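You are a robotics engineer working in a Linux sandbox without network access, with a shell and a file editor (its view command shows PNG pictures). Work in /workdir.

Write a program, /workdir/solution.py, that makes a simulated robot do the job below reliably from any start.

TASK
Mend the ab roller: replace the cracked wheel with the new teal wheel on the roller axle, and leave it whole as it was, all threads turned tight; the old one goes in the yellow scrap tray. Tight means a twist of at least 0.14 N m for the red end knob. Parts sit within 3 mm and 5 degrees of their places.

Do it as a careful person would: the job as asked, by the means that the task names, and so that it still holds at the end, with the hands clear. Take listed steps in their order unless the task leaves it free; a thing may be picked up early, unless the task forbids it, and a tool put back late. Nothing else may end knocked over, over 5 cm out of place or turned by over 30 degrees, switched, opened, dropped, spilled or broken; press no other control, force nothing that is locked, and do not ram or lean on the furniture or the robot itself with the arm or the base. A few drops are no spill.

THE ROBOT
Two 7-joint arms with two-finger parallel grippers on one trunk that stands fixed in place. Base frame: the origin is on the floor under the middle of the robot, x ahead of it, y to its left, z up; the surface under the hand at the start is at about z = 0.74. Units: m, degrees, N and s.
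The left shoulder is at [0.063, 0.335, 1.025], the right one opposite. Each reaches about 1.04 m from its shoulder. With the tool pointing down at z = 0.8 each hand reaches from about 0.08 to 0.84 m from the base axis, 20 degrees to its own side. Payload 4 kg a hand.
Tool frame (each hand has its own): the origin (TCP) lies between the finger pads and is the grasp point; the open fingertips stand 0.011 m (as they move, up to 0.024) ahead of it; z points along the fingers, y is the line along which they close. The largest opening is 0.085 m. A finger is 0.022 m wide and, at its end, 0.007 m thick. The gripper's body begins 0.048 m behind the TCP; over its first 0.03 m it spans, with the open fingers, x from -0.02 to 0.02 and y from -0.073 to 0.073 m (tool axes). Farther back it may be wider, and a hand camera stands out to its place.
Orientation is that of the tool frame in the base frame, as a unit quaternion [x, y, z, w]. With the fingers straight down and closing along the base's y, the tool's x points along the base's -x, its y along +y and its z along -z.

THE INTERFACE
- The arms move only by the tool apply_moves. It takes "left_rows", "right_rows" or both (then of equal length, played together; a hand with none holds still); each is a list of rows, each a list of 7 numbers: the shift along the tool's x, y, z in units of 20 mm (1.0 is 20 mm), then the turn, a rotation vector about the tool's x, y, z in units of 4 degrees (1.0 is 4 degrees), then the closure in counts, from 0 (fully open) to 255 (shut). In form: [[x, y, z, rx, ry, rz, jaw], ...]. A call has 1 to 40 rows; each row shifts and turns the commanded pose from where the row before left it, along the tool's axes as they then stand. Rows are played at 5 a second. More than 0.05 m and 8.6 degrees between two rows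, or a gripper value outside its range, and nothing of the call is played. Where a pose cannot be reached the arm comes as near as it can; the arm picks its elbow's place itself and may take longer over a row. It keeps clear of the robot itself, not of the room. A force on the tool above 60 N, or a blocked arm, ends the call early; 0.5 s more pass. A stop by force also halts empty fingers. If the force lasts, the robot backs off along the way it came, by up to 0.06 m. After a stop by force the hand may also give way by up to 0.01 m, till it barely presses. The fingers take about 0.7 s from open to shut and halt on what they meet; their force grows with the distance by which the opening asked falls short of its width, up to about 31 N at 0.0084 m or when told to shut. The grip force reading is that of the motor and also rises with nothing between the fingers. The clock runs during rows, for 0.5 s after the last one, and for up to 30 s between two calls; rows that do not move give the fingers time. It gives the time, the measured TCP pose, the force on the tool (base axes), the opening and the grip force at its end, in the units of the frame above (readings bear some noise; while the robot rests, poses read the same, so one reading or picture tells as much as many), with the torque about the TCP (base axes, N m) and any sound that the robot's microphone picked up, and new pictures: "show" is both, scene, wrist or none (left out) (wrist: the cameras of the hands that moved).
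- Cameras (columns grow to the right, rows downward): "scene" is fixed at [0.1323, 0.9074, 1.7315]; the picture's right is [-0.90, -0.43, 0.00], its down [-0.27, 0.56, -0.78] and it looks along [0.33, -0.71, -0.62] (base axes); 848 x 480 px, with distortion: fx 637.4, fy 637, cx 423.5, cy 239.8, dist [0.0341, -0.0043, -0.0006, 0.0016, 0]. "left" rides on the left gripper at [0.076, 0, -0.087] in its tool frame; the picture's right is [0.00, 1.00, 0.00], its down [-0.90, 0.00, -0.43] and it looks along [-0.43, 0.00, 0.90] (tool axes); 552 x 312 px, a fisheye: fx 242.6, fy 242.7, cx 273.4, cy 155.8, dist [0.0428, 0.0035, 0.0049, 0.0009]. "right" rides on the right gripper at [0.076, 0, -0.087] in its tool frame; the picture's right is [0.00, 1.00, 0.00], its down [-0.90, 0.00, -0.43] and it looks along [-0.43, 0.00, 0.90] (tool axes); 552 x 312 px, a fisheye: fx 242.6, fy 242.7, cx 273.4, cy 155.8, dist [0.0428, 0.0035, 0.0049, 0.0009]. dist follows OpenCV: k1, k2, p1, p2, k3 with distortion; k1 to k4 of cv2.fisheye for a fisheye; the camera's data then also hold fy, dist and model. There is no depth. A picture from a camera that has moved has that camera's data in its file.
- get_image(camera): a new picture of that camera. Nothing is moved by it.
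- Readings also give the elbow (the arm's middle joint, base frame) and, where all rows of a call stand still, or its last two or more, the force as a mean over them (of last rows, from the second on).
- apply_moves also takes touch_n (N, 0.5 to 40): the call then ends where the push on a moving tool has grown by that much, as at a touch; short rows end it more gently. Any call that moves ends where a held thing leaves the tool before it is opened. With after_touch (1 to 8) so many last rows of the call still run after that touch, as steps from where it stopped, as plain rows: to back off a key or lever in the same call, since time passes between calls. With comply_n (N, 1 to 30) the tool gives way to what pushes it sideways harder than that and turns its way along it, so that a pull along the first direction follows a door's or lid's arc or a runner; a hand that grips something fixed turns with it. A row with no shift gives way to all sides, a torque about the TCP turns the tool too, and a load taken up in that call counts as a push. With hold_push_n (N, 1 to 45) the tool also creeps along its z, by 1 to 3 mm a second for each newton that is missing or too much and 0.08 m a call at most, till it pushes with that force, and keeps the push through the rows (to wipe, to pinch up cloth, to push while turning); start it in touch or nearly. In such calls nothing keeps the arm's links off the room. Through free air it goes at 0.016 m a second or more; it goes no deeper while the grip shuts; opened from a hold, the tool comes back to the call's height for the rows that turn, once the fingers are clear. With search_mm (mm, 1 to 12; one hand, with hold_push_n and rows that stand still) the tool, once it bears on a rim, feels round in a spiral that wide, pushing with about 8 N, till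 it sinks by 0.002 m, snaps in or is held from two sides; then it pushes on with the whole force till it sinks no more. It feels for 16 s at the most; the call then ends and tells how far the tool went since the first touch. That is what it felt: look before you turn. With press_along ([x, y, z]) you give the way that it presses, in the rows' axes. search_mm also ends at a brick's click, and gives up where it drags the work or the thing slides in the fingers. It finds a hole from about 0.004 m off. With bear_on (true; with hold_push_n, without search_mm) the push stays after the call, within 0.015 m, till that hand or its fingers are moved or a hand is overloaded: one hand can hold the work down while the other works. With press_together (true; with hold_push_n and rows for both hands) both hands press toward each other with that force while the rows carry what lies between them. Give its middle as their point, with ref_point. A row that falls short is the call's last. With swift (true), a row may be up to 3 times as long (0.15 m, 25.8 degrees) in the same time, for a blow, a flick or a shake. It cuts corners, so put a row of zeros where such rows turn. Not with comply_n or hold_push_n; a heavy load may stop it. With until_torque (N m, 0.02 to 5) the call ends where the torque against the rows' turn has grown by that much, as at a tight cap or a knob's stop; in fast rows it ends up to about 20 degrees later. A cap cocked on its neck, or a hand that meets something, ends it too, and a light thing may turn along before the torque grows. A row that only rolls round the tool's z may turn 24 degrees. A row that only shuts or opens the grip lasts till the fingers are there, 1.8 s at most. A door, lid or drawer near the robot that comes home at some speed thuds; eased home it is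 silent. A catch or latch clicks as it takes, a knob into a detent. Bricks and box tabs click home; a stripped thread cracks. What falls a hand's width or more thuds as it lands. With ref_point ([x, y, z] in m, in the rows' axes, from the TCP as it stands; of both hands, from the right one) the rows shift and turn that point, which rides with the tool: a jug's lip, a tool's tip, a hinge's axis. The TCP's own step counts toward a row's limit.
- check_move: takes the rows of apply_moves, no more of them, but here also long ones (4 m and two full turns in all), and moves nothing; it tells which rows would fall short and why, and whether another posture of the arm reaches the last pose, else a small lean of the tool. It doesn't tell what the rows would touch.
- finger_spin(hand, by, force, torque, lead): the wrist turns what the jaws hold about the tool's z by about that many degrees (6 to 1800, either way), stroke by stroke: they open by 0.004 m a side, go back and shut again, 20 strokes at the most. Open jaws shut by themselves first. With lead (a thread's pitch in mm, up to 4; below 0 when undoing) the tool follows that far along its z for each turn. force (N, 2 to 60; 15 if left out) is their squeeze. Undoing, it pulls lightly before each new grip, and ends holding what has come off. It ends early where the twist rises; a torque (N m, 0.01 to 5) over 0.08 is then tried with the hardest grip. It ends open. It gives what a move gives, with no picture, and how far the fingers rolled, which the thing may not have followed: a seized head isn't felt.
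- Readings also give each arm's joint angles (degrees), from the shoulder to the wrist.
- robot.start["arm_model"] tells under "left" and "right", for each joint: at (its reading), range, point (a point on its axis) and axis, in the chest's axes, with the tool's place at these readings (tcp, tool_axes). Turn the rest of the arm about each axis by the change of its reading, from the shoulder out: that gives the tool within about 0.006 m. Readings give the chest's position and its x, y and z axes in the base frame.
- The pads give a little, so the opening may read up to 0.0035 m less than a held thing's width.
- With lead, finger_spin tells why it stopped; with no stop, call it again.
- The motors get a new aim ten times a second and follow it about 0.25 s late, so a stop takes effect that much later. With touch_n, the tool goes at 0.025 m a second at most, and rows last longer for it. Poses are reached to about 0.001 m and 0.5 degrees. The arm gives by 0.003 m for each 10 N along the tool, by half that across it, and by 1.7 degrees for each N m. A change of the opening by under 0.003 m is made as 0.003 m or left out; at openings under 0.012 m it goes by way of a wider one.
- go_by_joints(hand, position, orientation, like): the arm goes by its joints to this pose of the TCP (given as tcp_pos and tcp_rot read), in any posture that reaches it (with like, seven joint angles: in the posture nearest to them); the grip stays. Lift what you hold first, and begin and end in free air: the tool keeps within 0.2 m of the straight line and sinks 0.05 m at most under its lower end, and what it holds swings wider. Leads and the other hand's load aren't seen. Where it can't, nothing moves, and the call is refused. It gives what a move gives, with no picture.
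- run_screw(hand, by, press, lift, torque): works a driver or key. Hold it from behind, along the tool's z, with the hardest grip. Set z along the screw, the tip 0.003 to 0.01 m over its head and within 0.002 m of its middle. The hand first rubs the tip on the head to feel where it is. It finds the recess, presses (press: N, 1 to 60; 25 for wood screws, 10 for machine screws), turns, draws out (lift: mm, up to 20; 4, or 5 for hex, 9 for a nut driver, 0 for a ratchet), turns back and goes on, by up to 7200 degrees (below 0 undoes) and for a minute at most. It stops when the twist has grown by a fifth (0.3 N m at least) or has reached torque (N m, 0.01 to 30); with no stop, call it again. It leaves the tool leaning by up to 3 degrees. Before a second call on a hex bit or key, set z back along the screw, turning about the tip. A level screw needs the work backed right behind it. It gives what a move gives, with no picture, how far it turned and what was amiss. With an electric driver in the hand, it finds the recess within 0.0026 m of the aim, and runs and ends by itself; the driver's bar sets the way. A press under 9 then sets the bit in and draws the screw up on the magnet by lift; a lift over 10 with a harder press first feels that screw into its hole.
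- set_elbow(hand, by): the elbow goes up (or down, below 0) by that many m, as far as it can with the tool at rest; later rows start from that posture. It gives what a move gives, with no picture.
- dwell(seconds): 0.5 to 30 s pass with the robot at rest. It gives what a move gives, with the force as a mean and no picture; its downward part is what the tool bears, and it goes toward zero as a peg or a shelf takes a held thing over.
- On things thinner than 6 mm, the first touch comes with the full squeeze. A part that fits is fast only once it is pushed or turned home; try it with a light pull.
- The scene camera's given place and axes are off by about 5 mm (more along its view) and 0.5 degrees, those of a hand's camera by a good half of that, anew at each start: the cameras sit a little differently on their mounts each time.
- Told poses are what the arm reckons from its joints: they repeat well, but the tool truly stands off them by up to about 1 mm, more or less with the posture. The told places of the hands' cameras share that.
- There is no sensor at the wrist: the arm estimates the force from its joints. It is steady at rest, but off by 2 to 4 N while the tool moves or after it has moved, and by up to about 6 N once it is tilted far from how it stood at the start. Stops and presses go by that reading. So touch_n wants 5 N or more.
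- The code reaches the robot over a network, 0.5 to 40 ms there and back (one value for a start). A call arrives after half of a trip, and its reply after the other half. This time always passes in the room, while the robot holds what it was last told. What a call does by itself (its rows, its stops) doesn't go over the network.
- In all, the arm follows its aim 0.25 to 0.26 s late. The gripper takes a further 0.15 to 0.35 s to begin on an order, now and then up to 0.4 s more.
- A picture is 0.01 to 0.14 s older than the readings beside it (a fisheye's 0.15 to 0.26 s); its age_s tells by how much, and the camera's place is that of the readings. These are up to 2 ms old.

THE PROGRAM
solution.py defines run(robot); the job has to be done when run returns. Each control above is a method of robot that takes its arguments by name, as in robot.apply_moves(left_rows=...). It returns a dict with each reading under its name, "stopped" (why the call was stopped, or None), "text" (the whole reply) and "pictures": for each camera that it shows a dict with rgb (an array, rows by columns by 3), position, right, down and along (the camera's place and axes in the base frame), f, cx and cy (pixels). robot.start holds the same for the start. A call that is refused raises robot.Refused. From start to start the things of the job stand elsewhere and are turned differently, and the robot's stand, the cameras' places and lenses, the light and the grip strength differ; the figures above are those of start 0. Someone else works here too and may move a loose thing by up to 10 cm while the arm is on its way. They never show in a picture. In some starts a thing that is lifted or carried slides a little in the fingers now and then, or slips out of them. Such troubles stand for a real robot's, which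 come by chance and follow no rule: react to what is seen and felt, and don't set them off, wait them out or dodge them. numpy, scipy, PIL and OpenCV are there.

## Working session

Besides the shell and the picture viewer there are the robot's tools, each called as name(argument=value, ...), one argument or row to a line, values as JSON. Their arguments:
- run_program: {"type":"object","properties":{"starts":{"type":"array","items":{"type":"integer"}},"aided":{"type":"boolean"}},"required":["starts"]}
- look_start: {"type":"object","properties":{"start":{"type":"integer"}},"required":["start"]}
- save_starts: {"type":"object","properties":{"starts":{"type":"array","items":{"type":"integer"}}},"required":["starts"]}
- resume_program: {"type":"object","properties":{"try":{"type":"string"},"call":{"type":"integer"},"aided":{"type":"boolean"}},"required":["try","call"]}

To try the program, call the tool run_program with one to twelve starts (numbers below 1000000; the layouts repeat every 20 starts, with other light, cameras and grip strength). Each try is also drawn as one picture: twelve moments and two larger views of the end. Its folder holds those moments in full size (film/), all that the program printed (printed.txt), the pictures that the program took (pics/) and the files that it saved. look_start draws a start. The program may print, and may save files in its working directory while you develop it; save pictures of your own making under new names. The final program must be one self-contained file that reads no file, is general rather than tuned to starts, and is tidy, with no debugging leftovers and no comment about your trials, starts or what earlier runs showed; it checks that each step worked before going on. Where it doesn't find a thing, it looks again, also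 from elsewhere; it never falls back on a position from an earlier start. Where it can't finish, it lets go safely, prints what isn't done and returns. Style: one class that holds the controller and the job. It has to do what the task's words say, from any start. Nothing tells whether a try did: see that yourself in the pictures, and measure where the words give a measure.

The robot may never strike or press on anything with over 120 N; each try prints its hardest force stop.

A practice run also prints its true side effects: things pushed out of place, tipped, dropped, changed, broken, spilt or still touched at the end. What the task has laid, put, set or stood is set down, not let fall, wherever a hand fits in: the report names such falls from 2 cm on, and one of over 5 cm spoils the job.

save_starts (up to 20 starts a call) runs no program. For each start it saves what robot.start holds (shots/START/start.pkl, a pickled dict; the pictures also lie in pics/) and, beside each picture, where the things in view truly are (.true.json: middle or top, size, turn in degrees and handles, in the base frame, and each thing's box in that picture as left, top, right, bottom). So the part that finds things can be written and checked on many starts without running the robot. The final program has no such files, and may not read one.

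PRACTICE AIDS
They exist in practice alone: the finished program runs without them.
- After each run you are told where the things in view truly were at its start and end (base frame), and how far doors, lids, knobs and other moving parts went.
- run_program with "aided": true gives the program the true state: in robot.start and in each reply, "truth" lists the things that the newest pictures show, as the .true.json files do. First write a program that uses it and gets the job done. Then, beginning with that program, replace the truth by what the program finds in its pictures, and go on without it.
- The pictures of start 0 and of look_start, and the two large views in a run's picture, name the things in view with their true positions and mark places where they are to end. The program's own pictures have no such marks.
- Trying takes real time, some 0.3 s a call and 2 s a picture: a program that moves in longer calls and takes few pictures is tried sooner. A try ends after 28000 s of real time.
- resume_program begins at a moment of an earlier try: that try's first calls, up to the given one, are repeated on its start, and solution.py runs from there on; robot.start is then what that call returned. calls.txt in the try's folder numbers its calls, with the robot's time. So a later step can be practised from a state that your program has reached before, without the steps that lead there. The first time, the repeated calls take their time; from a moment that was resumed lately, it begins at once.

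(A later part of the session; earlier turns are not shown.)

run_program(
  starts=[20,21,22,23,24,25,26,27,28,29,30,31],
  aided=true,
)

```text
start 20: the program ran to its end; ended at 851 s after 533 calls; force stops 0; side effects: none; picture: runs/013_start20/film.png
truly, at the start (base frame, m): teal wheel middle [0.578, 0.221, 0.765], turned 140.0 degrees; orange spacer middle [0.59, 0.03, 0.885], turned -90.0 degrees; teal wheel middle [0.59, 0.03, 0.909], turned -90.0 degrees; white collar middle [0.59, 0.03, 0.932], turned -90.0 degrees; black grip middle [0.59, 0.03, 0.98], turned -90.0 degrees; red end knob middle [0.59, 0.03, 1.033], turned -90.0 degrees; cracked wheel middle [0.59, 0.03, 0.861], turned -90.0 degrees; scrap top [0.6, -0.185, 0.752], turned -90.0 degrees; roller axle middle [0.59, 0.03, 0.894], turned -90.0 degrees; yellow scrap tray middle [0.6, -0.185, 0.762], turned -90.0 degrees
truly, at the end (base frame, m): teal wheel middle [0.59, 0.03, 0.861], turned 95.0 degrees; orange spacer middle [0.59, 0.031, 0.885], turned -134.0 degrees; teal wheel middle [0.59, 0.031, 0.909], turned -135.0 degrees; white collar middle [0.59, 0.031, 0.932], turned -135.0 degrees; black grip middle [0.59, 0.031, 0.98], turned -135.0 degrees; red end knob middle [0.59, 0.031, 1.033], turned -55.0 degrees; cracked wheel middle [0.598, -0.189, 0.769], turned -89.0 degrees; scrap top [0.6, -0.185, 0.752], turned -90.0 degrees; roller axle middle [0.59, 0.031, 0.894], turned -134.0 degrees; yellow scrap tray middle [0.6, -0.185, 0.762], turned -90.0 degrees; repair stand middle [0.59, 0.03, 0.773], turned -90.0 degrees; ab roller board middle [0.54, 0.03, 0.744], turned -90.0 degrees; leaflet middle [0.815, 0.03, 0.873], turned -90.0 degrees
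The roller is mended, its knob is tight and the cracked wheel lies in the tray.

start 21: the program ran to its end; ended at 801 s after 516 calls; force stops 0; side effects: none; picture: runs/013_start21/film.png
truly, at the start (base frame, m): teal wheel middle [0.506, 0.21, 0.765], turned 156.0 degrees; orange spacer middle [0.49, -0.07, 0.885], turned -90.0 degrees; teal wheel middle [0.49, -0.07, 0.909], turned -90.0 degrees; white collar middle [0.49, -0.07, 0.932], turned -90.0 degrees; black grip middle [0.49, -0.07, 0.98], turned -90.0 degrees; red end knob middle [0.49, -0.07, 1.033], turned -90.0 degrees; cracked wheel middle [0.49, -0.07, 0.861], turned -90.0 degrees; scrap top [0.5, -0.285, 0.752], turned -90.0 degrees; roller axle middle [0.49, -0.07, 0.894], turned -90.0 degrees
truly, at the end (base frame, m): teal wheel middle [0.49, -0.071, 0.861], turned 122.0 degrees; orange spacer middle [0.49, -0.071, 0.885], turned -124.0 degrees; teal wheel middle [0.49, -0.071, 0.909], turned -123.0 degrees; white collar middle [0.49, -0.071, 0.932], turned -125.0 degrees; black grip middle [0.49, -0.071, 0.98], turned -124.0 degrees; red end knob middle [0.49, -0.071, 1.033], turned -49.0 degrees; cracked wheel middle [0.503, -0.289, 0.769], turned -88.0 degrees; scrap top [0.5, -0.285, 0.752], turned -90.0 degrees; roller axle middle [0.49, -0.071, 0.894], turned -123.0 degrees; yellow scrap tray middle [0.5, -0.285, 0.762], turned -90.0 degrees; repair stand middle [0.49, -0.07, 0.773], turned -90.0 degrees; ab roller board middle [0.44, -0.07, 0.744], turned -90.0 degrees; leaflet middle [0.715, -0.07, 0.873], turned -90.0 degrees
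The roller is mended, its knob is tight and the cracked wheel lies in the tray.

start 22: the program ran to its end; ended at 822 s after 516 calls; force stops 0; side effects: none; picture: runs/013_start22/film.png
truly, at the start (base frame, m): teal wheel middle [0.56, 0.264, 0.765], turned 178.0 degrees; orange spacer middle [0.54, 0.03, 0.885], turned -90.0 degrees; teal wheel middle [0.54, 0.03, 0.909], turned -90.0 degrees; white collar middle [0.54, 0.03, 0.932], turned -90.0 degrees; black grip middle [0.54, 0.03, 0.98], turned -90.0 degrees; red end knob middle [0.54, 0.03, 1.033], turned -90.0 degrees; cracked wheel middle [0.54, 0.03, 0.861], turned -90.0 degrees; scrap top [0.55, -0.185, 0.752], turned -90.0 degrees; roller axle middle [0.54, 0.03, 0.894], turned -90.0 degrees; yellow scrap tray middle [0.55, -0.185, 0.762], turned -90.0 degrees; repair stand middle [0.54, 0.03, 0.773], turned -90.0 degrees; ab roller board middle [0.49, 0.03, 0.744], turned -90.0 degrees
truly, at the end (base frame, m): teal wheel middle [0.539, 0.03, 0.861], turned 134.0 degrees; teal wheel middle [0.539, 0.031, 0.909], turned -133.0 degrees; white collar middle [0.539, 0.03, 0.932], turned -134.0 degrees; black grip middle [0.54, 0.031, 0.98], turned -133.0 degrees; red end knob middle [0.539, 0.03, 1.033], turned -54.0 degrees; cracked wheel middle [0.551, -0.188, 0.769], turned -89.0 degrees; scrap top [0.55, -0.185, 0.752], turned -90.0 degrees; roller axle middle [0.54, 0.03, 0.894], turned -133.0 degrees; yellow scrap tray middle [0.55, -0.185, 0.762], turned -90.0 degrees; repair stand middle [0.54, 0.03, 0.773], turned -90.0 degrees; ab roller board middle [0.49, 0.03, 0.744], turned -90.0 degrees; leaflet middle [0.767, 0.03, 0.873], turned -90.0 degrees
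The roller is mended, its knob is tight and the cracked wheel lies in the tray.

start 23: the program ran to its end; ended at 825 s after 518 calls; force stops 0; side effects: none; picture: runs/013_start23/film.png
truly, at the start (base frame, m): teal wheel middle [0.517, 0.311, 0.765], turned 96.0 degrees; orange spacer middle [0.54, 0.08, 0.885], turned -90.0 degrees; teal wheel middle [0.54, 0.08, 0.909], turned -90.0 degrees; white collar middle [0.54, 0.08, 0.932], turned -90.0 degrees; black grip middle [0.54, 0.08, 0.98], turned -90.0 degrees; red end knob middle [0.54, 0.08, 1.033], turned -90.0 degrees; cracked wheel middle [0.54, 0.08, 0.861], turned -90.0 degrees; scrap top [0.55, -0.135, 0.752], turned -90.0 degrees; roller axle middle [0.54, 0.08, 0.894], turned -90.0 degrees; repair stand middle [0.54, 0.08, 0.773], turned -90.0 degrees; ab roller board middle [0.49, 0.08, 0.744], turned -90.0 degrees
truly, at the end (base frame, m): teal wheel middle [0.541, 0.081, 0.861], turned 53.0 degrees; orange spacer middle [0.541, 0.08, 0.885], turned -132.0 degrees; teal wheel middle [0.54, 0.08, 0.909], turned -131.0 degrees; white collar middle [0.54, 0.08, 0.932], turned -132.0 degrees; black grip middle [0.541, 0.08, 0.98], turned -132.0 degrees; red end knob middle [0.54, 0.08, 1.033], turned -54.0 degrees; cracked wheel middle [0.551, -0.141, 0.769], turned -90.0 degrees; scrap top [0.55, -0.135, 0.752], turned -90.0 degrees; roller axle middle [0.54, 0.08, 0.894], turned -131.0 degrees; yellow scrap tray middle [0.55, -0.135, 0.762], turned -90.0 degrees; repair stand middle [0.54, 0.08, 0.773], turned -90.0 degrees; ab roller board middle [0.49, 0.08, 0.744], turned -90.0 degrees; leaflet middle [0.765, 0.08, 0.873], turned -90.0 degrees
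The roller is mended, its knob is tight and the cracked wheel lies in the tray.

start 24: the program ran to its end; ended at 817 s after 553 calls; force stops 0; side effects: none; picture: runs/013_start24/film.png
truly, at the start (base frame, m): teal wheel middle [0.414, 0.105, 0.765], turned -171.0 degrees; orange spacer middle [0.49, -0.12, 0.885], turned -90.0 degrees; teal wheel middle [0.49, -0.12, 0.909], turned -90.0 degrees; white collar middle [0.49, -0.12, 0.932], turned -90.0 degrees; black grip middle [0.49, -0.12, 0.98], turned -90.0 degrees; red end knob middle [0.49, -0.12, 1.033], turned -90.0 degrees; cracked wheel middle [0.49, -0.12, 0.861], turned -90.0 degrees; scrap top [0.5, -0.335, 0.752], turned -90.0 degrees; roller axle middle [0.49, -0.12, 0.894], turned -90.0 degrees; yellow scrap tray middle [0.5, -0.335, 0.762], turned -90.0 degrees; repair stand middle [0.49, -0.12, 0.773], turned -90.0 degrees; ab roller board middle [0.44, -0.12, 0.744], turned -90.0 degrees
truly, at the end (base frame, m): teal wheel middle [0.491, -0.121, 0.861], turned 137.0 degrees; teal wheel middle [0.49, -0.121, 0.909], turned -142.0 degrees; white collar middle [0.49, -0.121, 0.932], turned -141.0 degrees; black grip middle [0.49, -0.121, 0.98], turned -140.0 degrees; red end knob middle [0.49, -0.121, 1.033], turned -67.0 degrees; cracked wheel middle [0.503, -0.339, 0.769], turned -87.0 degrees; scrap top [0.5, -0.335, 0.752], turned -90.0 degrees; roller axle middle [0.49, -0.121, 0.894], turned -140.0 degrees; yellow scrap tray middle [0.5, -0.335, 0.762], turned -90.0 degrees; repair stand middle [0.49, -0.12, 0.773], turned -90.0 degrees; ab roller board middle [0.44, -0.12, 0.744], turned -90.0 degrees; leaflet middle [0.715, -0.12, 0.873], turned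 -90.0 degrees
upper wheel: it is not where it was; trying again
The roller is mended, its knob is tight and the cracked wheel lies in the tray.

start 25: the program ran to its end; ended at 863 s after 559 calls; force stops 0; side effects: none; picture: runs/013_start25/film.png
truly, at the start (base frame, m): teal wheel middle [0.534, 0.223, 0.765], turned -126.0 degrees; orange spacer middle [0.59, 0.03, 0.885], turned -90.0 degrees; teal wheel middle [0.59, 0.03, 0.909], turned -90.0 degrees; white collar middle [0.59, 0.03, 0.932], turned -90.0 degrees; black grip middle [0.59, 0.03, 0.98], turned -90.0 degrees; red end knob middle [0.59, 0.03, 1.033], turned -90.0 degrees; cracked wheel middle [0.59, 0.03, 0.861], turned -90.0 degrees; scrap top [0.6, -0.185, 0.752], turned -90.0 degrees; roller axle middle [0.59, 0.03, 0.894], turned -90.0 degrees; yellow scrap tray middle [0.6, -0.185, 0.762], turned -90.0 degrees; ab roller board middle [0.54, 0.03, 0.744], turned -90.0 degrees; repair stand middle [0.59, 0.03, 0.773], turned -90.0 degrees
truly, at the end (base frame, m): teal wheel middle [0.59, 0.03, 0.861], turned 86.0 degrees; teal wheel middle [0.59, 0.03, 0.909], turned 123.0 degrees; white collar middle [0.59, 0.029, 0.932], turned 122.0 degrees; black grip middle [0.591, 0.03, 0.98], turned 122.0 degrees; red end knob middle [0.59, 0.03, 1.033], turned -163.0 degrees; cracked wheel middle [0.602, -0.192, 0.769], turned -91.0 degrees; scrap top [0.6, -0.185, 0.752], turned -90.0 degrees; yellow scrap tray middle [0.6, -0.185, 0.762], turned -90.0 degrees; repair stand middle [0.59, 0.03, 0.773], turned -90.0 degrees; ab roller board middle [0.54, 0.03, 0.744], turned -90.0 degrees; leaflet middle [0.815, 0.03, 0.873], turned -90.0 degrees
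cracked wheel: it slipped out of the fingers; trying again
The roller is mended, its knob is tight and the cracked wheel lies in the tray.

start 26: the program ran to its end; ended at 739 s after 535 calls; force stops 0; side effects: ab axle tipped; ab axle on the floor; ab lower on the floor; ab spacer on the floor; ab upper on the floor; ab collar on the floor; picture: runs/013_start26/film.png
truly, at the start (base frame, m): teal wheel middle [0.659, 0.285, 0.765], turned 179.0 degrees; orange spacer middle [0.64, -0.02, 0.885], turned -90.0 degrees; teal wheel middle [0.64, -0.02, 0.909], turned -90.0 degrees; white collar middle [0.64, -0.02, 0.932], turned -90.0 degrees; black grip middle [0.64, -0.02, 0.98], turned -90.0 degrees; red end knob middle [0.64, -0.02, 1.033], turned -90.0 degrees; cracked wheel middle [0.64, -0.02, 0.861], turned -90.0 degrees; scrap top [0.65, -0.235, 0.752], turned -90.0 degrees; roller axle middle [0.64, -0.02, 0.894], turned -90.0 degrees; yellow scrap tray middle [0.65, -0.235, 0.762], turned -90.0 degrees; ab roller board middle [0.59, -0.02, 0.744], turned -90.0 degrees; repair stand middle [0.64, -0.02, 0.773], turned -90.0 degrees
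truly, at the end (base frame, m): teal wheel middle [0.558, -0.365, 0.072], turned -11.0 degrees; teal wheel middle [0.558, -0.497, 0.028], turned 143.0 degrees; white collar middle [-0.854, -0.43, 0.02], turned 143.0 degrees; black grip middle [0.476, -0.163, 0.79], turned -90.0 degrees; red end knob middle [0.667, -0.398, 0.757], turned 91.0 degrees; cracked wheel middle [0.651, -0.24, 0.769], turned -89.0 degrees; scrap top [0.65, -0.235, 0.752], turned -90.0 degrees; yellow scrap tray middle [0.65, -0.235, 0.762], turned -90.0 degrees; repair stand middle [0.64, -0.021, 0.773], turned -90.0 degrees; ab roller board middle [0.59, -0.02, 0.744], turned -90.0 degrees; leaflet middle [0.865, -0.02, 0.873], turned -90.0 degrees
collar: it is not where it was; trying again
grip: it does not go down to its seat; trying again
grip: it does not go down to its seat; trying again
grip: it does not go down to its seat; trying again
grip: it does not go down to its seat; trying again
grip: it does not go down to its seat; trying again
grip: it does not go down to its seat; trying again
Stopped because all attempts with the grip failed. Not done: fit the new wheel and the other parts; screw the end knob tight; see that the roller is whole.

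start 27: the program ran to its end; ended at 792 s after 526 calls; force stops 0; side effects: none; picture: runs/013_start27/film.png
truly, at the start (base frame, m): teal wheel middle [0.502, 0.22, 0.765], turned 25.0 degrees; orange spacer middle [0.49, -0.07, 0.885], turned -90.0 degrees; teal wheel middle [0.49, -0.07, 0.909], turned -90.0 degrees; white collar middle [0.49, -0.07, 0.932], turned -90.0 degrees; black grip middle [0.49, -0.07, 0.98], turned -90.0 degrees; red end knob middle [0.49, -0.07, 1.033], turned -90.0 degrees; cracked wheel middle [0.49, -0.07, 0.861], turned -90.0 degrees; scrap top [0.5, -0.285, 0.752], turned -90.0 degrees; yellow scrap tray middle [0.5, -0.285, 0.762], turned -90.0 degrees; repair stand middle [0.49, -0.07, 0.773], turned -90.0 degrees; ab roller board middle [0.44, -0.07, 0.744], turned -90.0 degrees; leaflet middle [0.715, -0.07, 0.873], turned -90.0 degrees
truly, at the end (base frame, m): teal wheel middle [0.489, -0.07, 0.861], turned -50.0 degrees; orange spacer middle [0.489, -0.07, 0.885], turned -163.0 degrees; teal wheel middle [0.489, -0.07, 0.909], turned -162.0 degrees; white collar middle [0.489, -0.07, 0.932], turned -162.0 degrees; black grip middle [0.489, -0.07, 0.98], turned -162.0 degrees; red end knob middle [0.489, -0.07, 1.033], turned -87.0 degrees; cracked wheel middle [0.504, -0.288, 0.769], turned -88.0 degrees; scrap top [0.5, -0.285, 0.752], turned -90.0 degrees; roller axle middle [0.489, -0.07, 0.894], turned -163.0 degrees; yellow scrap tray middle [0.5, -0.285, 0.762], turned -90.0 degrees; repair stand middle [0.49, -0.07, 0.773], turned -90.0 degrees; ab roller board middle [0.44, -0.07, 0.744], turned -90.0 degrees; leaflet middle [0.715, -0.07, 0.873], turned -90.0 degrees
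The roller is mended, its knob is tight and the cracked wheel lies in the tray.

start 28: the program ran to its end; ended at 802 s after 519 calls; force stops 0; side effects: none; picture: runs/013_start28/film.png
truly, at the start (base frame, m): teal wheel middle [0.476, 0.28, 0.765], turned 13.0 degrees; orange spacer middle [0.49, -0.02, 0.885], turned -90.0 degrees; teal wheel middle [0.49, -0.02, 0.909], turned -90.0 degrees; white collar middle [0.49, -0.02, 0.932], turned -90.0 degrees; black grip middle [0.49, -0.02, 0.98], turned -90.0 degrees; red end knob middle [0.49, -0.02, 1.033], turned -90.0 degrees; cracked wheel middle [0.49, -0.02, 0.861], turned -90.0 degrees; scrap top [0.5, -0.235, 0.752], turned -90.0 degrees; roller axle middle [0.49, -0.02, 0.894], turned -90.0 degrees; yellow scrap tray middle [0.5, -0.235, 0.762], turned -90.0 degrees; repair stand middle [0.49, -0.02, 0.773], turned -90.0 degrees
truly, at the end (base frame, m): teal wheel middle [0.489, -0.021, 0.861], turned -63.0 degrees; orange spacer middle [0.49, -0.021, 0.885], turned -165.0 degrees; teal wheel middle [0.489, -0.021, 0.909], turned -164.0 degrees; white collar middle [0.489, -0.021, 0.932], turned -171.0 degrees; black grip middle [0.49, -0.02, 0.98], turned -166.0 degrees; red end knob middle [0.489, -0.021, 1.033], turned -88.0 degrees; cracked wheel middle [0.502, -0.236, 0.769], turned -88.0 degrees; scrap top [0.5, -0.235, 0.752], turned -90.0 degrees; roller axle middle [0.489, -0.021, 0.894], turned -164.0 degrees; yellow scrap tray middle [0.5, -0.235, 0.762], turned -90.0 degrees; repair stand middle [0.49, -0.02, 0.773], turned -90.0 degrees; ab roller board middle [0.44, -0.02, 0.744], turned -90.0 degrees; leaflet middle [0.715, -0.02, 0.873], turned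 -90.0 degrees
collar: it is not where it was; trying again
The roller is mended, its knob is tight and the cracked wheel lies in the tray.

start 29: the program ran to its end; ended at 809 s after 514 calls; force stops 0; side effects: none; picture: runs/013_start29/film.png
truly, at the start (base frame, m): teal wheel middle [0.426, 0.267, 0.765], turned -153.0 degrees; orange spacer middle [0.49, 0.03, 0.885], turned -90.0 degrees; teal wheel middle [0.49, 0.03, 0.909], turned -90.0 degrees; white collar middle [0.49, 0.03, 0.932], turned -90.0 degrees; black grip middle [0.49, 0.03, 0.98], turned -90.0 degrees; red end knob middle [0.49, 0.03, 1.033], turned -90.0 degrees; cracked wheel middle [0.49, 0.03, 0.861], turned -90.0 degrees; scrap top [0.5, -0.185, 0.752], turned -90.0 degrees; roller axle middle [0.49, 0.03, 0.894], turned -90.0 degrees
truly, at the end (base frame, m): teal wheel middle [0.489, 0.029, 0.861], turned 165.0 degrees; orange spacer middle [0.489, 0.029, 0.885], turned -130.0 degrees; teal wheel middle [0.489, 0.029, 0.909], turned -130.0 degrees; white collar middle [0.489, 0.029, 0.932], turned -131.0 degrees; black grip middle [0.489, 0.029, 0.98], turned -130.0 degrees; red end knob middle [0.489, 0.03, 1.033], turned -54.0 degrees; cracked wheel middle [0.503, -0.191, 0.769], turned -89.0 degrees; scrap top [0.5, -0.185, 0.752], turned -90.0 degrees; roller axle middle [0.489, 0.03, 0.894], turned -130.0 degrees; yellow scrap tray middle [0.5, -0.185, 0.762], turned -90.0 degrees; repair stand middle [0.49, 0.03, 0.773], turned -90.0 degrees; ab roller board middle [0.44, 0.03, 0.744], turned -90.0 degrees; leaflet middle [0.717, 0.032, 0.873], turned -90.0 degrees
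The roller is mended, its knob is tight and the cracked wheel lies in the tray.

start 30: the program ran to its end; ended at 824 s after 534 calls; force stops 0; side effects: none; picture: runs/013_start30/film.png
truly, at the start (base frame, m): teal wheel middle [0.522, 0.205, 0.765], turned -86.0 degrees; orange spacer middle [0.49, 0.03, 0.885], turned -90.0 degrees; teal wheel middle [0.49, 0.03, 0.909], turned -90.0 degrees; white collar middle [0.49, 0.03, 0.932], turned -90.0 degrees; black grip middle [0.49, 0.03, 0.98], turned -90.0 degrees; red end knob middle [0.49, 0.03, 1.033], turned -90.0 degrees; cracked wheel middle [0.49, 0.03, 0.861], turned -90.0 degrees; scrap top [0.5, -0.185, 0.752], turned -90.0 degrees; roller axle middle [0.49, 0.03, 0.894], turned -90.0 degrees; repair stand middle [0.49, 0.03, 0.773], turned -90.0 degrees; ab roller board middle [0.44, 0.03, 0.744], turned -90.0 degrees; leaflet middle [0.715, 0.03, 0.873], turned -90.0 degrees; yellow scrap tray middle [0.5, -0.185, 0.762], turned -90.0 degrees
truly, at the end (base frame, m): teal wheel middle [0.489, 0.029, 0.861], turned -127.0 degrees; teal wheel middle [0.49, 0.029, 0.909], turned -129.0 degrees; white collar middle [0.49, 0.029, 0.932], turned -129.0 degrees; black grip middle [0.49, 0.03, 0.98], turned -128.0 degrees; red end knob middle [0.489, 0.03, 1.033], turned -52.0 degrees; cracked wheel middle [0.501, -0.192, 0.769], turned -88.0 degrees; scrap top [0.5, -0.185, 0.752], turned -90.0 degrees; roller axle middle [0.489, 0.03, 0.894], turned -130.0 degrees; yellow scrap tray middle [0.5, -0.185, 0.762], turned -90.0 degrees; repair stand middle [0.49, 0.03, 0.773], turned -90.0 degrees; ab roller board middle [0.44, 0.03, 0.744], turned -90.0 degrees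; leaflet middle [0.715, 0.03, 0.873], turned -90.0 degrees
The roller is mended, its knob is tight and the cracked wheel lies in the tray.

start 31: the program ran to its end; ended at 822 s after 539 calls; force stops 0; side effects: none; picture: runs/013_start31/film.png
truly, at the start (base frame, m): teal wheel middle [0.519, 0.206, 0.765], turned -41.0 degrees; orange spacer middle [0.59, -0.07, 0.885], turned -90.0 degrees; teal wheel middle [0.59, -0.07, 0.909], turned -90.0 degrees; white collar middle [0.59, -0.07, 0.932], turned -90.0 degrees; black grip middle [0.59, -0.07, 0.98], turned -90.0 degrees; red end knob middle [0.59, -0.07, 1.033], turned -90.0 degrees; cracked wheel middle [0.59, -0.07, 0.861], turned -90.0 degrees; scrap top [0.6, -0.285, 0.752], turned -90.0 degrees; roller axle middle [0.59, -0.07, 0.894], turned -90.0 degrees
truly, at the end (base frame, m): teal wheel middle [0.589, -0.07, 0.861], turned -118.0 degrees; orange spacer middle [0.59, -0.07, 0.885], turned -166.0 degrees; teal wheel middle [0.589, -0.07, 0.909], turned -165.0 degrees; white collar middle [0.589, -0.071, 0.932], turned -165.0 degrees; black grip middle [0.59, -0.07, 0.98], turned -165.0 degrees; red end knob middle [0.59, -0.07, 1.033], turned -90.0 degrees; cracked wheel middle [0.6, -0.289, 0.769], turned -89.0 degrees; scrap top [0.6, -0.285, 0.752], turned -90.0 degrees; roller axle middle [0.59, -0.07, 0.894], turned -166.0 degrees; yellow scrap tray middle [0.6, -0.285, 0.762], turned -90.0 degrees; repair stand middle [0.59, -0.07, 0.773], turned -90.0 degrees; ab roller board middle [0.54, -0.07, 0.744], turned -90.0 degrees; leaflet middle [0.815, -0.07, 0.873], turned -90.0 degrees
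new wheel: it is not where it was; trying again
The roller is mended, its knob is tight and the cracked wheel lies in the tray.
```

```bash
cd /workdir/runs; awk '/STEP.*collar put_on/{f=1} f' 013_start26/log.txt | cut -c1-200 | head -90; ls 013_start26 | tail -30 | tr '\n' ' '
```

```text
STEP 534.5 collar put_on
  go l [0.6405, 0.0444, 1.085] err [0.4, 0.8, -0.3] 0.2 F [-0.2, -0.3, 0.7] J [16.0, 41.0, 18.0, 56.0, -54.0, 86.0, -87.0]  
  go l [0.6001, 0.2003, 1.085] err [0.1, -0.3, 0.4] 0.4 F [-0.9, 0.3, 1.1] J [3.0, 35.0, 21.0, 67.0, -52.0, 94.0, -71.0]  
  WAY (90.0, 42.0) room 0.0184
  go r [0.4761, -0.3182, 1.085] err [0.4, -0.7, 0.3] 0.1 F [3.1, 0.5, -1.1] J [-12.0, 23.0, 19.0, 86.0, -42.0, 97.0, -54.0]  
  go r [0.4761, -0.3182, 0.8415] err [0.9, -0.9, -0.9] 0.2 F [3.1, -2.2, 0.3] J [-15.0, 44.0, 16.0, 104.0, -51.0, 70.0, -27.0]  
LOOK 52 541.7 right sighted-pick_collar w 0.0652 axle ([0.64, -0.02, 0.894], -89.0)
  LOC washer 121 [0.4758, -0.2774, 0.748] share 0.59 score 0.72 err [-0.2, 1.6, 0.0] tilt 0
  go r [0.4758, -0.2845, 0.7993] err [0.1, 0.5, -0.9] 0.2 F [2.1, -1.8, 0.0] J [-12.0, 48.0, 13.0, 107.0, -56.0, 63.0, -23.0]  
  go r [0.4758, -0.2845, 0.7993] err [0.0, 0.1, -0.6] 0.2 F [3.2, -2.5, -1.0] J [-12.0, 48.0, 13.0, 107.0, -56.0, 63.0, -23.0]  
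  go r [0.4758, -0.2845, 0.7993] err [0.0, 0.1, -0.5] 0.2 F [3.2, -2.5, -1.0] J [-12.0, 48.0, 13.0, 107.0, -56.0, 63.0, -23.0]  
LOOK 53 545.2 right sighted-pick_collar w 0.0652 axle ([0.64, -0.02, 0.894], -89.0)
  LOC washer 9 None share 0
  go r [0.4761, -0.3182, 0.8415] err [0.3, 0.3, 0.2] 0.3 F [4.3, 0.3, -1.6] J [-15.0, 43.0, 16.0, 104.0, -51.0, 70.0, -27.0]  
LOOK 54 547.9 right sighted-pick_collar w 0.0652 axle ([0.64, -0.02, 0.894], -89.0)
  LOC washer 9 None share 0
PRINT collar: it is not where it was; trying again
  jaw r 0.065 0.0652 0.0 [4.6, -0.1, -1.6]
  go r [0.4762, -0.3519, 0.909] err [0.1, -0.0, 0.3] 0.2 F [4.2, -1.6, 0.0] J [-17.0, 37.0, 18.0, 99.0, -46.0, 79.0, -33.0]  
  go r [0.4763, -0.3519, 1.085] err [-0.4, 0.1, 0.5] 0.2 F [2.8, -1.5, -1.1] J [-16.0, 25.0, 19.0, 83.0, -42.0, 100.0, -52.0]  
  go r [0.4758, -0.2774, 1.085] err [0.3, 0.3, 0.1] 0.1 F [1.8, 0.3, -1.1] J [20.0, 15.0, 17.0, 82.0, -4.0, 83.0, -93.0]  
LOOK 55 555.1 right search_collar w 0.0652 axle ([0.64, -0.02, 0.894], -89.0)
  LOC washer 5699 [0.5065, -0.2279, 0.748] share 0.89 score 0.97 err [-0.5, 0.1, 0.0] tilt 0
  WAY (50.0, 42.0) room 0.0063
  go r [0.4805, -0.259, 1.085] err [0.1, -0.2, -0.9] 0.3 F [1.0, -0.7, -0.4] J [5.0, 2.0, 23.0, 113.0, -48.0, 58.0, -89.0]  
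  go r [0.4805, -0.259, 0.8415] err [-0.2, -0.6, 0.0] 0.1 F [2.5, -1.1, 0.1] J [-2.0, 34.0, 20.0, 134.0, -97.0, 50.0, -22.0]  
LOOK 56 560.4 right sighted-pick_collar w 0.0652 axle ([0.64, -0.02, 0.894], -89.0)
  LOC washer 121 [0.5078, -0.2264, 0.748] share 0.55 score 0.71 err [0.8, 1.6, 0.0] tilt 0
  go r [0.5032, -0.2318, 0.7993] err [0.3, 0.8, -0.4] 0.3 F [2.2, -0.8, -1.3] J [2.0, 42.0, 18.0, 132.0, -108.0, 50.0, -16.0]  
  go r [0.5032, -0.2318, 0.7993] err [0.2, 0.5, -0.0] 0.3 F [2.4, -0.8, -1.0] J [2.0, 42.0, 18.0, 132.0, -108.0, 50.0, -16.0]  
LOOK 57 563.3 right sighted-pick_collar w 0.0652 axle ([0.64, -0.02, 0.894], -89.0)
  LOC washer 9 [0.5085, -0.226, 0.748] share 0.52 score 0.69 err [1.5, 2.0, 0.0] tilt 0
  go r [0.5032, -0.2318, 0.7743] err [0.1, -0.1, -0.3] 0.3 F [3.2, -1.7, 1.2] J [2.0, 47.0, 18.0, 132.0, -113.0, 53.0, -10.0]  
  jaw r 0.031 0.04 28.4 [3.9, -2.4, 0.3]
  go r [0.5032, -0.2318, 0.7943] err [0.3, -0.8, 0.2] 0.3 F [3.4, -1.2, -2.0] J [2.0, 43.0, 18.0, 132.0, -109.0, 51.0, -14.0]  
  go r [0.5035, -0.2326, 1.0854] err [0.3, 0.2, 0.9] 0.2 F [1.6, -2.2, -3.0] J [9.0, 4.0, 22.0, 111.0, -49.0, 55.0, -92.0]  
  go r [0.6398, -0.0274, 1.0854] err [0.9, 0.7, -0.0] 0.3 F [3.9, -2.1, -2.4] J [15.0, 41.0, 13.0, 54.0, -50.0, 84.0, -90.0]  
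LOOK 58 573.1 left follow_stand-follow_stand_collar w 0.0644 axle ([0.64, -0.02, 0.894], -89.0)
  LOC drum 5625 [0.64, -0.0205, 0.748] share 0.75 score 0.59 
LOOK 59 574.3 right measure_hold-measure_hold_collar w 0.04 axle ([0.64, -0.02, 0.894], -89.0)
  HOLD collar change [1.1, -1.5, 0.5] tilt 42.0 share 0.98 err [0.3, -0.6, 0.1] tilt 0
  go r [0.6387, -0.0259, 1.0659] err [0.1, 0.3, -0.4] 0.3 F [5.9, 0.4, -0.6] J [15.0, 41.0, 12.0, 58.0, -51.0, 80.0, -88.0]  
  go r [0.6387, -0.0259, 1.0259] err [0.3, -0.1, 0.2] 0.3 F [1.1, -1.9, -0.5] J [15.0, 42.0, 12.0, 63.0, -51.0, 76.0, -83.0]  
  go r [0.6387, -0.0259, 0.9639] err [0.3, -0.4, 0.4] 0.4 F [3.6, -2.3, 0.3] J [14.0, 46.0, 10.0, 68.0, -53.0, 71.0, -77.0]  
  go r [0.6387, -0.0259, 0.9399] err [0.6, 0.1, 12.1] 0.3 F [3.4, 1.0, -0.3] J [14.0, 46.0, 10.0, 69.0, -54.0, 69.0, -76.0] TOUCH foot 0.9261
  jaw r 0.065 0.0652 0.1 [3.6, 1.1, -1.3]
  go r [0.6393, -0.0827, 1.0152] err [-0.5, -0.2, 0.6] 0.3 F [3.7, 0.0, -1.4] J [9.0, 42.0, 11.0, 66.0, -51.0, 78.0, -78.0]  
STEP 585.0 grip put_on
  WAY (90.0, 42.0) room 0.0376
  go r [0.6388, -0.0829, 1.085] err [0.1, -0.4, -0.5] 0.3 F [4.7, -1.2, -2.4] J [9.0, 39.0, 11.0, 57.0, -49.0, 86.0, -86.0]  
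  go r [0.4765, -0.1922, 1.085] err [-0.7, -0.3, -0.3] 0.3 F [4.3, -0.8, -1.0] J [0.0, 17.0, 13.0, 94.0, -45.0, 83.0, -66.0]  
  go r [0.4765, -0.1922, 0.8925] err [-0.3, -0.7, 0.3] 0.2 F [2.6, -0.9, -0.2] J [-2.0, 34.0, 11.0, 110.0, -55.0, 63.0, -40.0]  
LOOK 60 590.1 right sighted-pick_grip w 0.0652 axle ([0.64, -0.02, 0.894], -89.0)
  LOC drum 121 [0.4766, -0.1507, 0.748] share 0.86 score 0.96 err [0.6, 0.3, 0.5] tilt 0
  go r [0.4766, -0.1587, 0.8504] err [-0.0, -0.0, -0.3] 0.3 F [4.4, -3.8, -0.1] J [1.0, 39.0, 8.0, 112.0, -61.0, 56.0, -36.0]  
LOOK 61 592.2 right sighted-pick_grip w 0.0652 axle ([0.64, -0.02, 0.894], -89.0)
  LOC drum 9 [0.4767, -0.1506, 0.748] share 0.79 score 0.96 err [0.7, 0.4, 0.5] tilt 0
  go r [0.4766, -0.1587, 0.8254] err [-0.0, 0.2, 0.3] 0.2 F [2.8, 0.6, 1.9] J [0.0, 42.0, 7.0, 112.0, -64.0, 54.0, -32.0]  
  jaw r 0.021 0.0248 14.1 [3.2, -0.4, 2.2]
  go r [0.4766, -0.1587, 0.8454] err [-0.3, 0.1, 0.4] 0.2 F [2.1, -2.1, -3.0] J [0.0, 39.0, 8.0, 112.0, -62.0, 55.0, -35.0]  
  go r [0.4763, -0.1586, 1.1366] err [0.2, -0.8, 0.7] 0.2 F [1.9, -1.6, -0.2] J [4.0, 15.0, 12.0, 87.0, -45.0, 87.0, -76.0]  
  go r [0.6398, -0.0287, 1.1366] err [0.4, -0.2, 0.2] 0.1 F [1.9, -1.3, -1.4] J [13.0, 41.0, 10.0, 45.0, -48.0, 89.0, -97.0]  
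LOOK 62 601.2 left follow_stand-follow_stand_grip w 0.0644 axle ([0.64, -0.02, 0.894], -89.0)
  LOC drum 5625 [0.6401, -0.0205, 0.748] share 0.75 score 0.61 
LOOK 63 602.4 right measure_hold-measure_hold_grip w 0.0248 axle ([0.64, -0.02, 0.894], -89.0)
  HOLD grip change [0.6, 0.4, -1.1] tilt 35.6 share 0.69 err [-0.6, 0.1, -1.4] tilt 0
  go r [0.6392, -0.0203, 1.1191] err [0.2, -1.2, 0.9] 0.3 F [2.5, -1.5, -2.3] J [16.0, 42.0, 12.0, 43.0, -43.0, 90.0, -100.0]  
  go r [0.6392, -0.0203, 1.1191] err [0.3, -1.0, -0.7] 0.3 F [2.2, 0.5, -0.6] J [16.0, 42.0, 12.0, 43.0, -43.0, 90.0, -100.0]  
  go r [0.6392, -0.0203, 1.1191] err [0.6, -0.2, -0.1] 0.4 F [5.0, -1.1, -0.5] J [17.0, 42.0, 12.0, 42.0, -43.0, 91.0, -101.0]  
  go r [0.6392, -0.0203, 1.0791] err [-0.0, 0.3, 13.4] 0.3 F [2.3, -0.3, 0.1] J [18.0, 42.0, 14.0, 48.0, -44.0, 86.0, -97.0] TOUCH foot 1.0134
  go r [0.6392, -0.0183, 1.0985] err [-0.0, -0.4, -0.5] 0.5 F [3.1, -0.7, -2.7] J [18.0, 42.0, 13.0, 47.0, -44.0, 87.0, -98.0]  
  go r [0.6392, -0.0183, 1.0985] err [0.1, -0.6, -0.7] 0.2 F [2.8, -0.2, -2.8] J [18.0, 42.0, 13.0, 47.0, -44.0, 87.0, -98.0]  
  go r [0.6392, -0.0183, 1.0985] err [0.3, -0.6, 0.2] 0.2 F [3.8, -0.5, -4.0] J [18.0, 42.0, 13.0, 46.0, -44.0, 88.0, -98.0]  
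  go r [0.6392, -0.0183, 1.0791] err [0.2, -0.2, 13.1] 0.2 F [4.2, -2.2, -0.7] J [18.0, 42.0, 13.0, 48.0, -44.0, 86.0, -97.0] TOUCH foot 1.0131
  go r [0.6392, -0.0223, 1.0982] err [-0.7, 0.0, 0.0] 0.3 F [1.6, -1.7, -1.2] J [18.0, 41.0, 13.0, 47.0, -44.0, 87.0, -98.0]  
  go r [0.6392, -0.0223, 1.0982] err [-0.7, 0.1, -0.1] 0.3 F [1.7, -1.7, -1.2] J [18.0, 41.0, 13.0, 47.0, -44.0, 87.0, -98.0]  
  go r [0.6392, -0.0223, 1.0982] err [0.3, 0.0, 0.0] 0.5 F [1.7, -2.1, -0.7] J [17.0, 41.0, 13.0, 47.0, -44.0, 87.0, -98.0]  
  go r [0.6392, -0.0223, 1.0791] err [0.4, 0.8, -0.5] 0.2 F [3.7, 0.0, 1.3] J [18.0, 42.0, 13.0, 51.0, -44.0, 84.0, -95.0]  
  go r [0.6392, -0.0223, 1.0291] err [0.8, 0.9, 45.1] 0.5 F [1.4, 1.3, -2.7] J [17.0, 42.0, 13.0, 51.0, -44.0, 84.0, -95.0] TOUCH foot 0.9951
  go r [0.6392, -0.0223, 1.0051] err [0.6, 1.1, 69.1] 0.4 F [4.0, 0.7, -1.6] J [17.0, 42.0, 12.0, 51.0, -44.0, 84.0, -95.0] TOUCH foot 0.9951
  go r [0.6398, -0.0212, 1.1381] err [0.1, -0.8, 0.2] 0.6 F [2.9, -1.8, 0.1] J [16.0, 43.0, 13.0, 37.0, -44.0, 94.0, -103.0]  
LOOK 64 620.6 right measure_hold-measure_hold_grip w 0.0284 axle ([0.64, -0.024, 0.939], -88.0)
  HOLD grip change [-0.3, -0.7, 3.0] tilt 35.6 share 0.56 err [0.2, -5.0, 1.9] tilt 7
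PRINT grip: it does not go down to its seat; trying again
  go r [0.6395, -0.0196, 1.1385] err [-0.0, -0.6, 0.7] 0.5 F [2.0, -0.1, -1.1] J [17.0, 42.0, 13.0, 38.0, -44.0, 93.0, -103.0]  
  go r [0.6395, -0.0196, 1.1351] err [0.1, -0.6, -0.1] 0.4 F [3.1, -1.5, 2.1] J [16.0, 42.0, 12.0, 38.0, -44.0, 93.0, -103.0]  
LOOK 65 623.3 left follow_stand-follow_stand_grip w 0.0644 axle ([0.64, -0.023, 0.939], -88.0)
  LOC drum 5625 [0.6401, -0.0209, 0.748] share 0.94 score 0.79 
LOOK 66 624.5 right measure_hold-measure_hold_grip w 0.0284 axle ([0.64, -0.022, 0.939], -88.0)
  HOLD grip change [0.4, 0.9, -0.4] tilt 32.2 share 0.53 err [-0.1, -4.6, 1.2] tilt 6
058_follow_stand-follow_stand_collar.pkl 059_measure_hold-measure_hold_collar.pkl 060_sighted-pick_grip.pkl 061_sighted-pick_grip.pkl 062_follow_stand-follow_stand_grip.pkl 063_measure_hold-measure_hold_grip.pkl 064_measure_hold-measure_hold_grip.pkl 065_follow_stand-follow_stand_grip.pkl 066_measure_hold-measure_hold_grip.pkl 067_measure_hold-measure_hold_grip.pkl 068_follow_stand-follow_stand_grip.pkl 069_measure_hold-measure_hold_grip.pkl 070_measure_hold-measure_hold_grip.pkl 071_follow_stand-follow_stand_grip.pkl 072_measure_hold-measure_hold_grip.pkl 073_measure_hold-measure_hold_grip.pkl 074_follow_stand-follow_stand_grip.pkl 075_measure_hold-measure_hold_grip.pkl 076_measure_hold-measure_hold_grip.pkl 077_follow_stand-follow_stand_grip.pkl 078_measure_hold-measure_hold_grip.pkl 079_measure_hold-measure_hold_grip.pkl 080_sighted-set_down_grip.pkl calls.txt film film.png log.txt pics printed.txt solution.py 
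```

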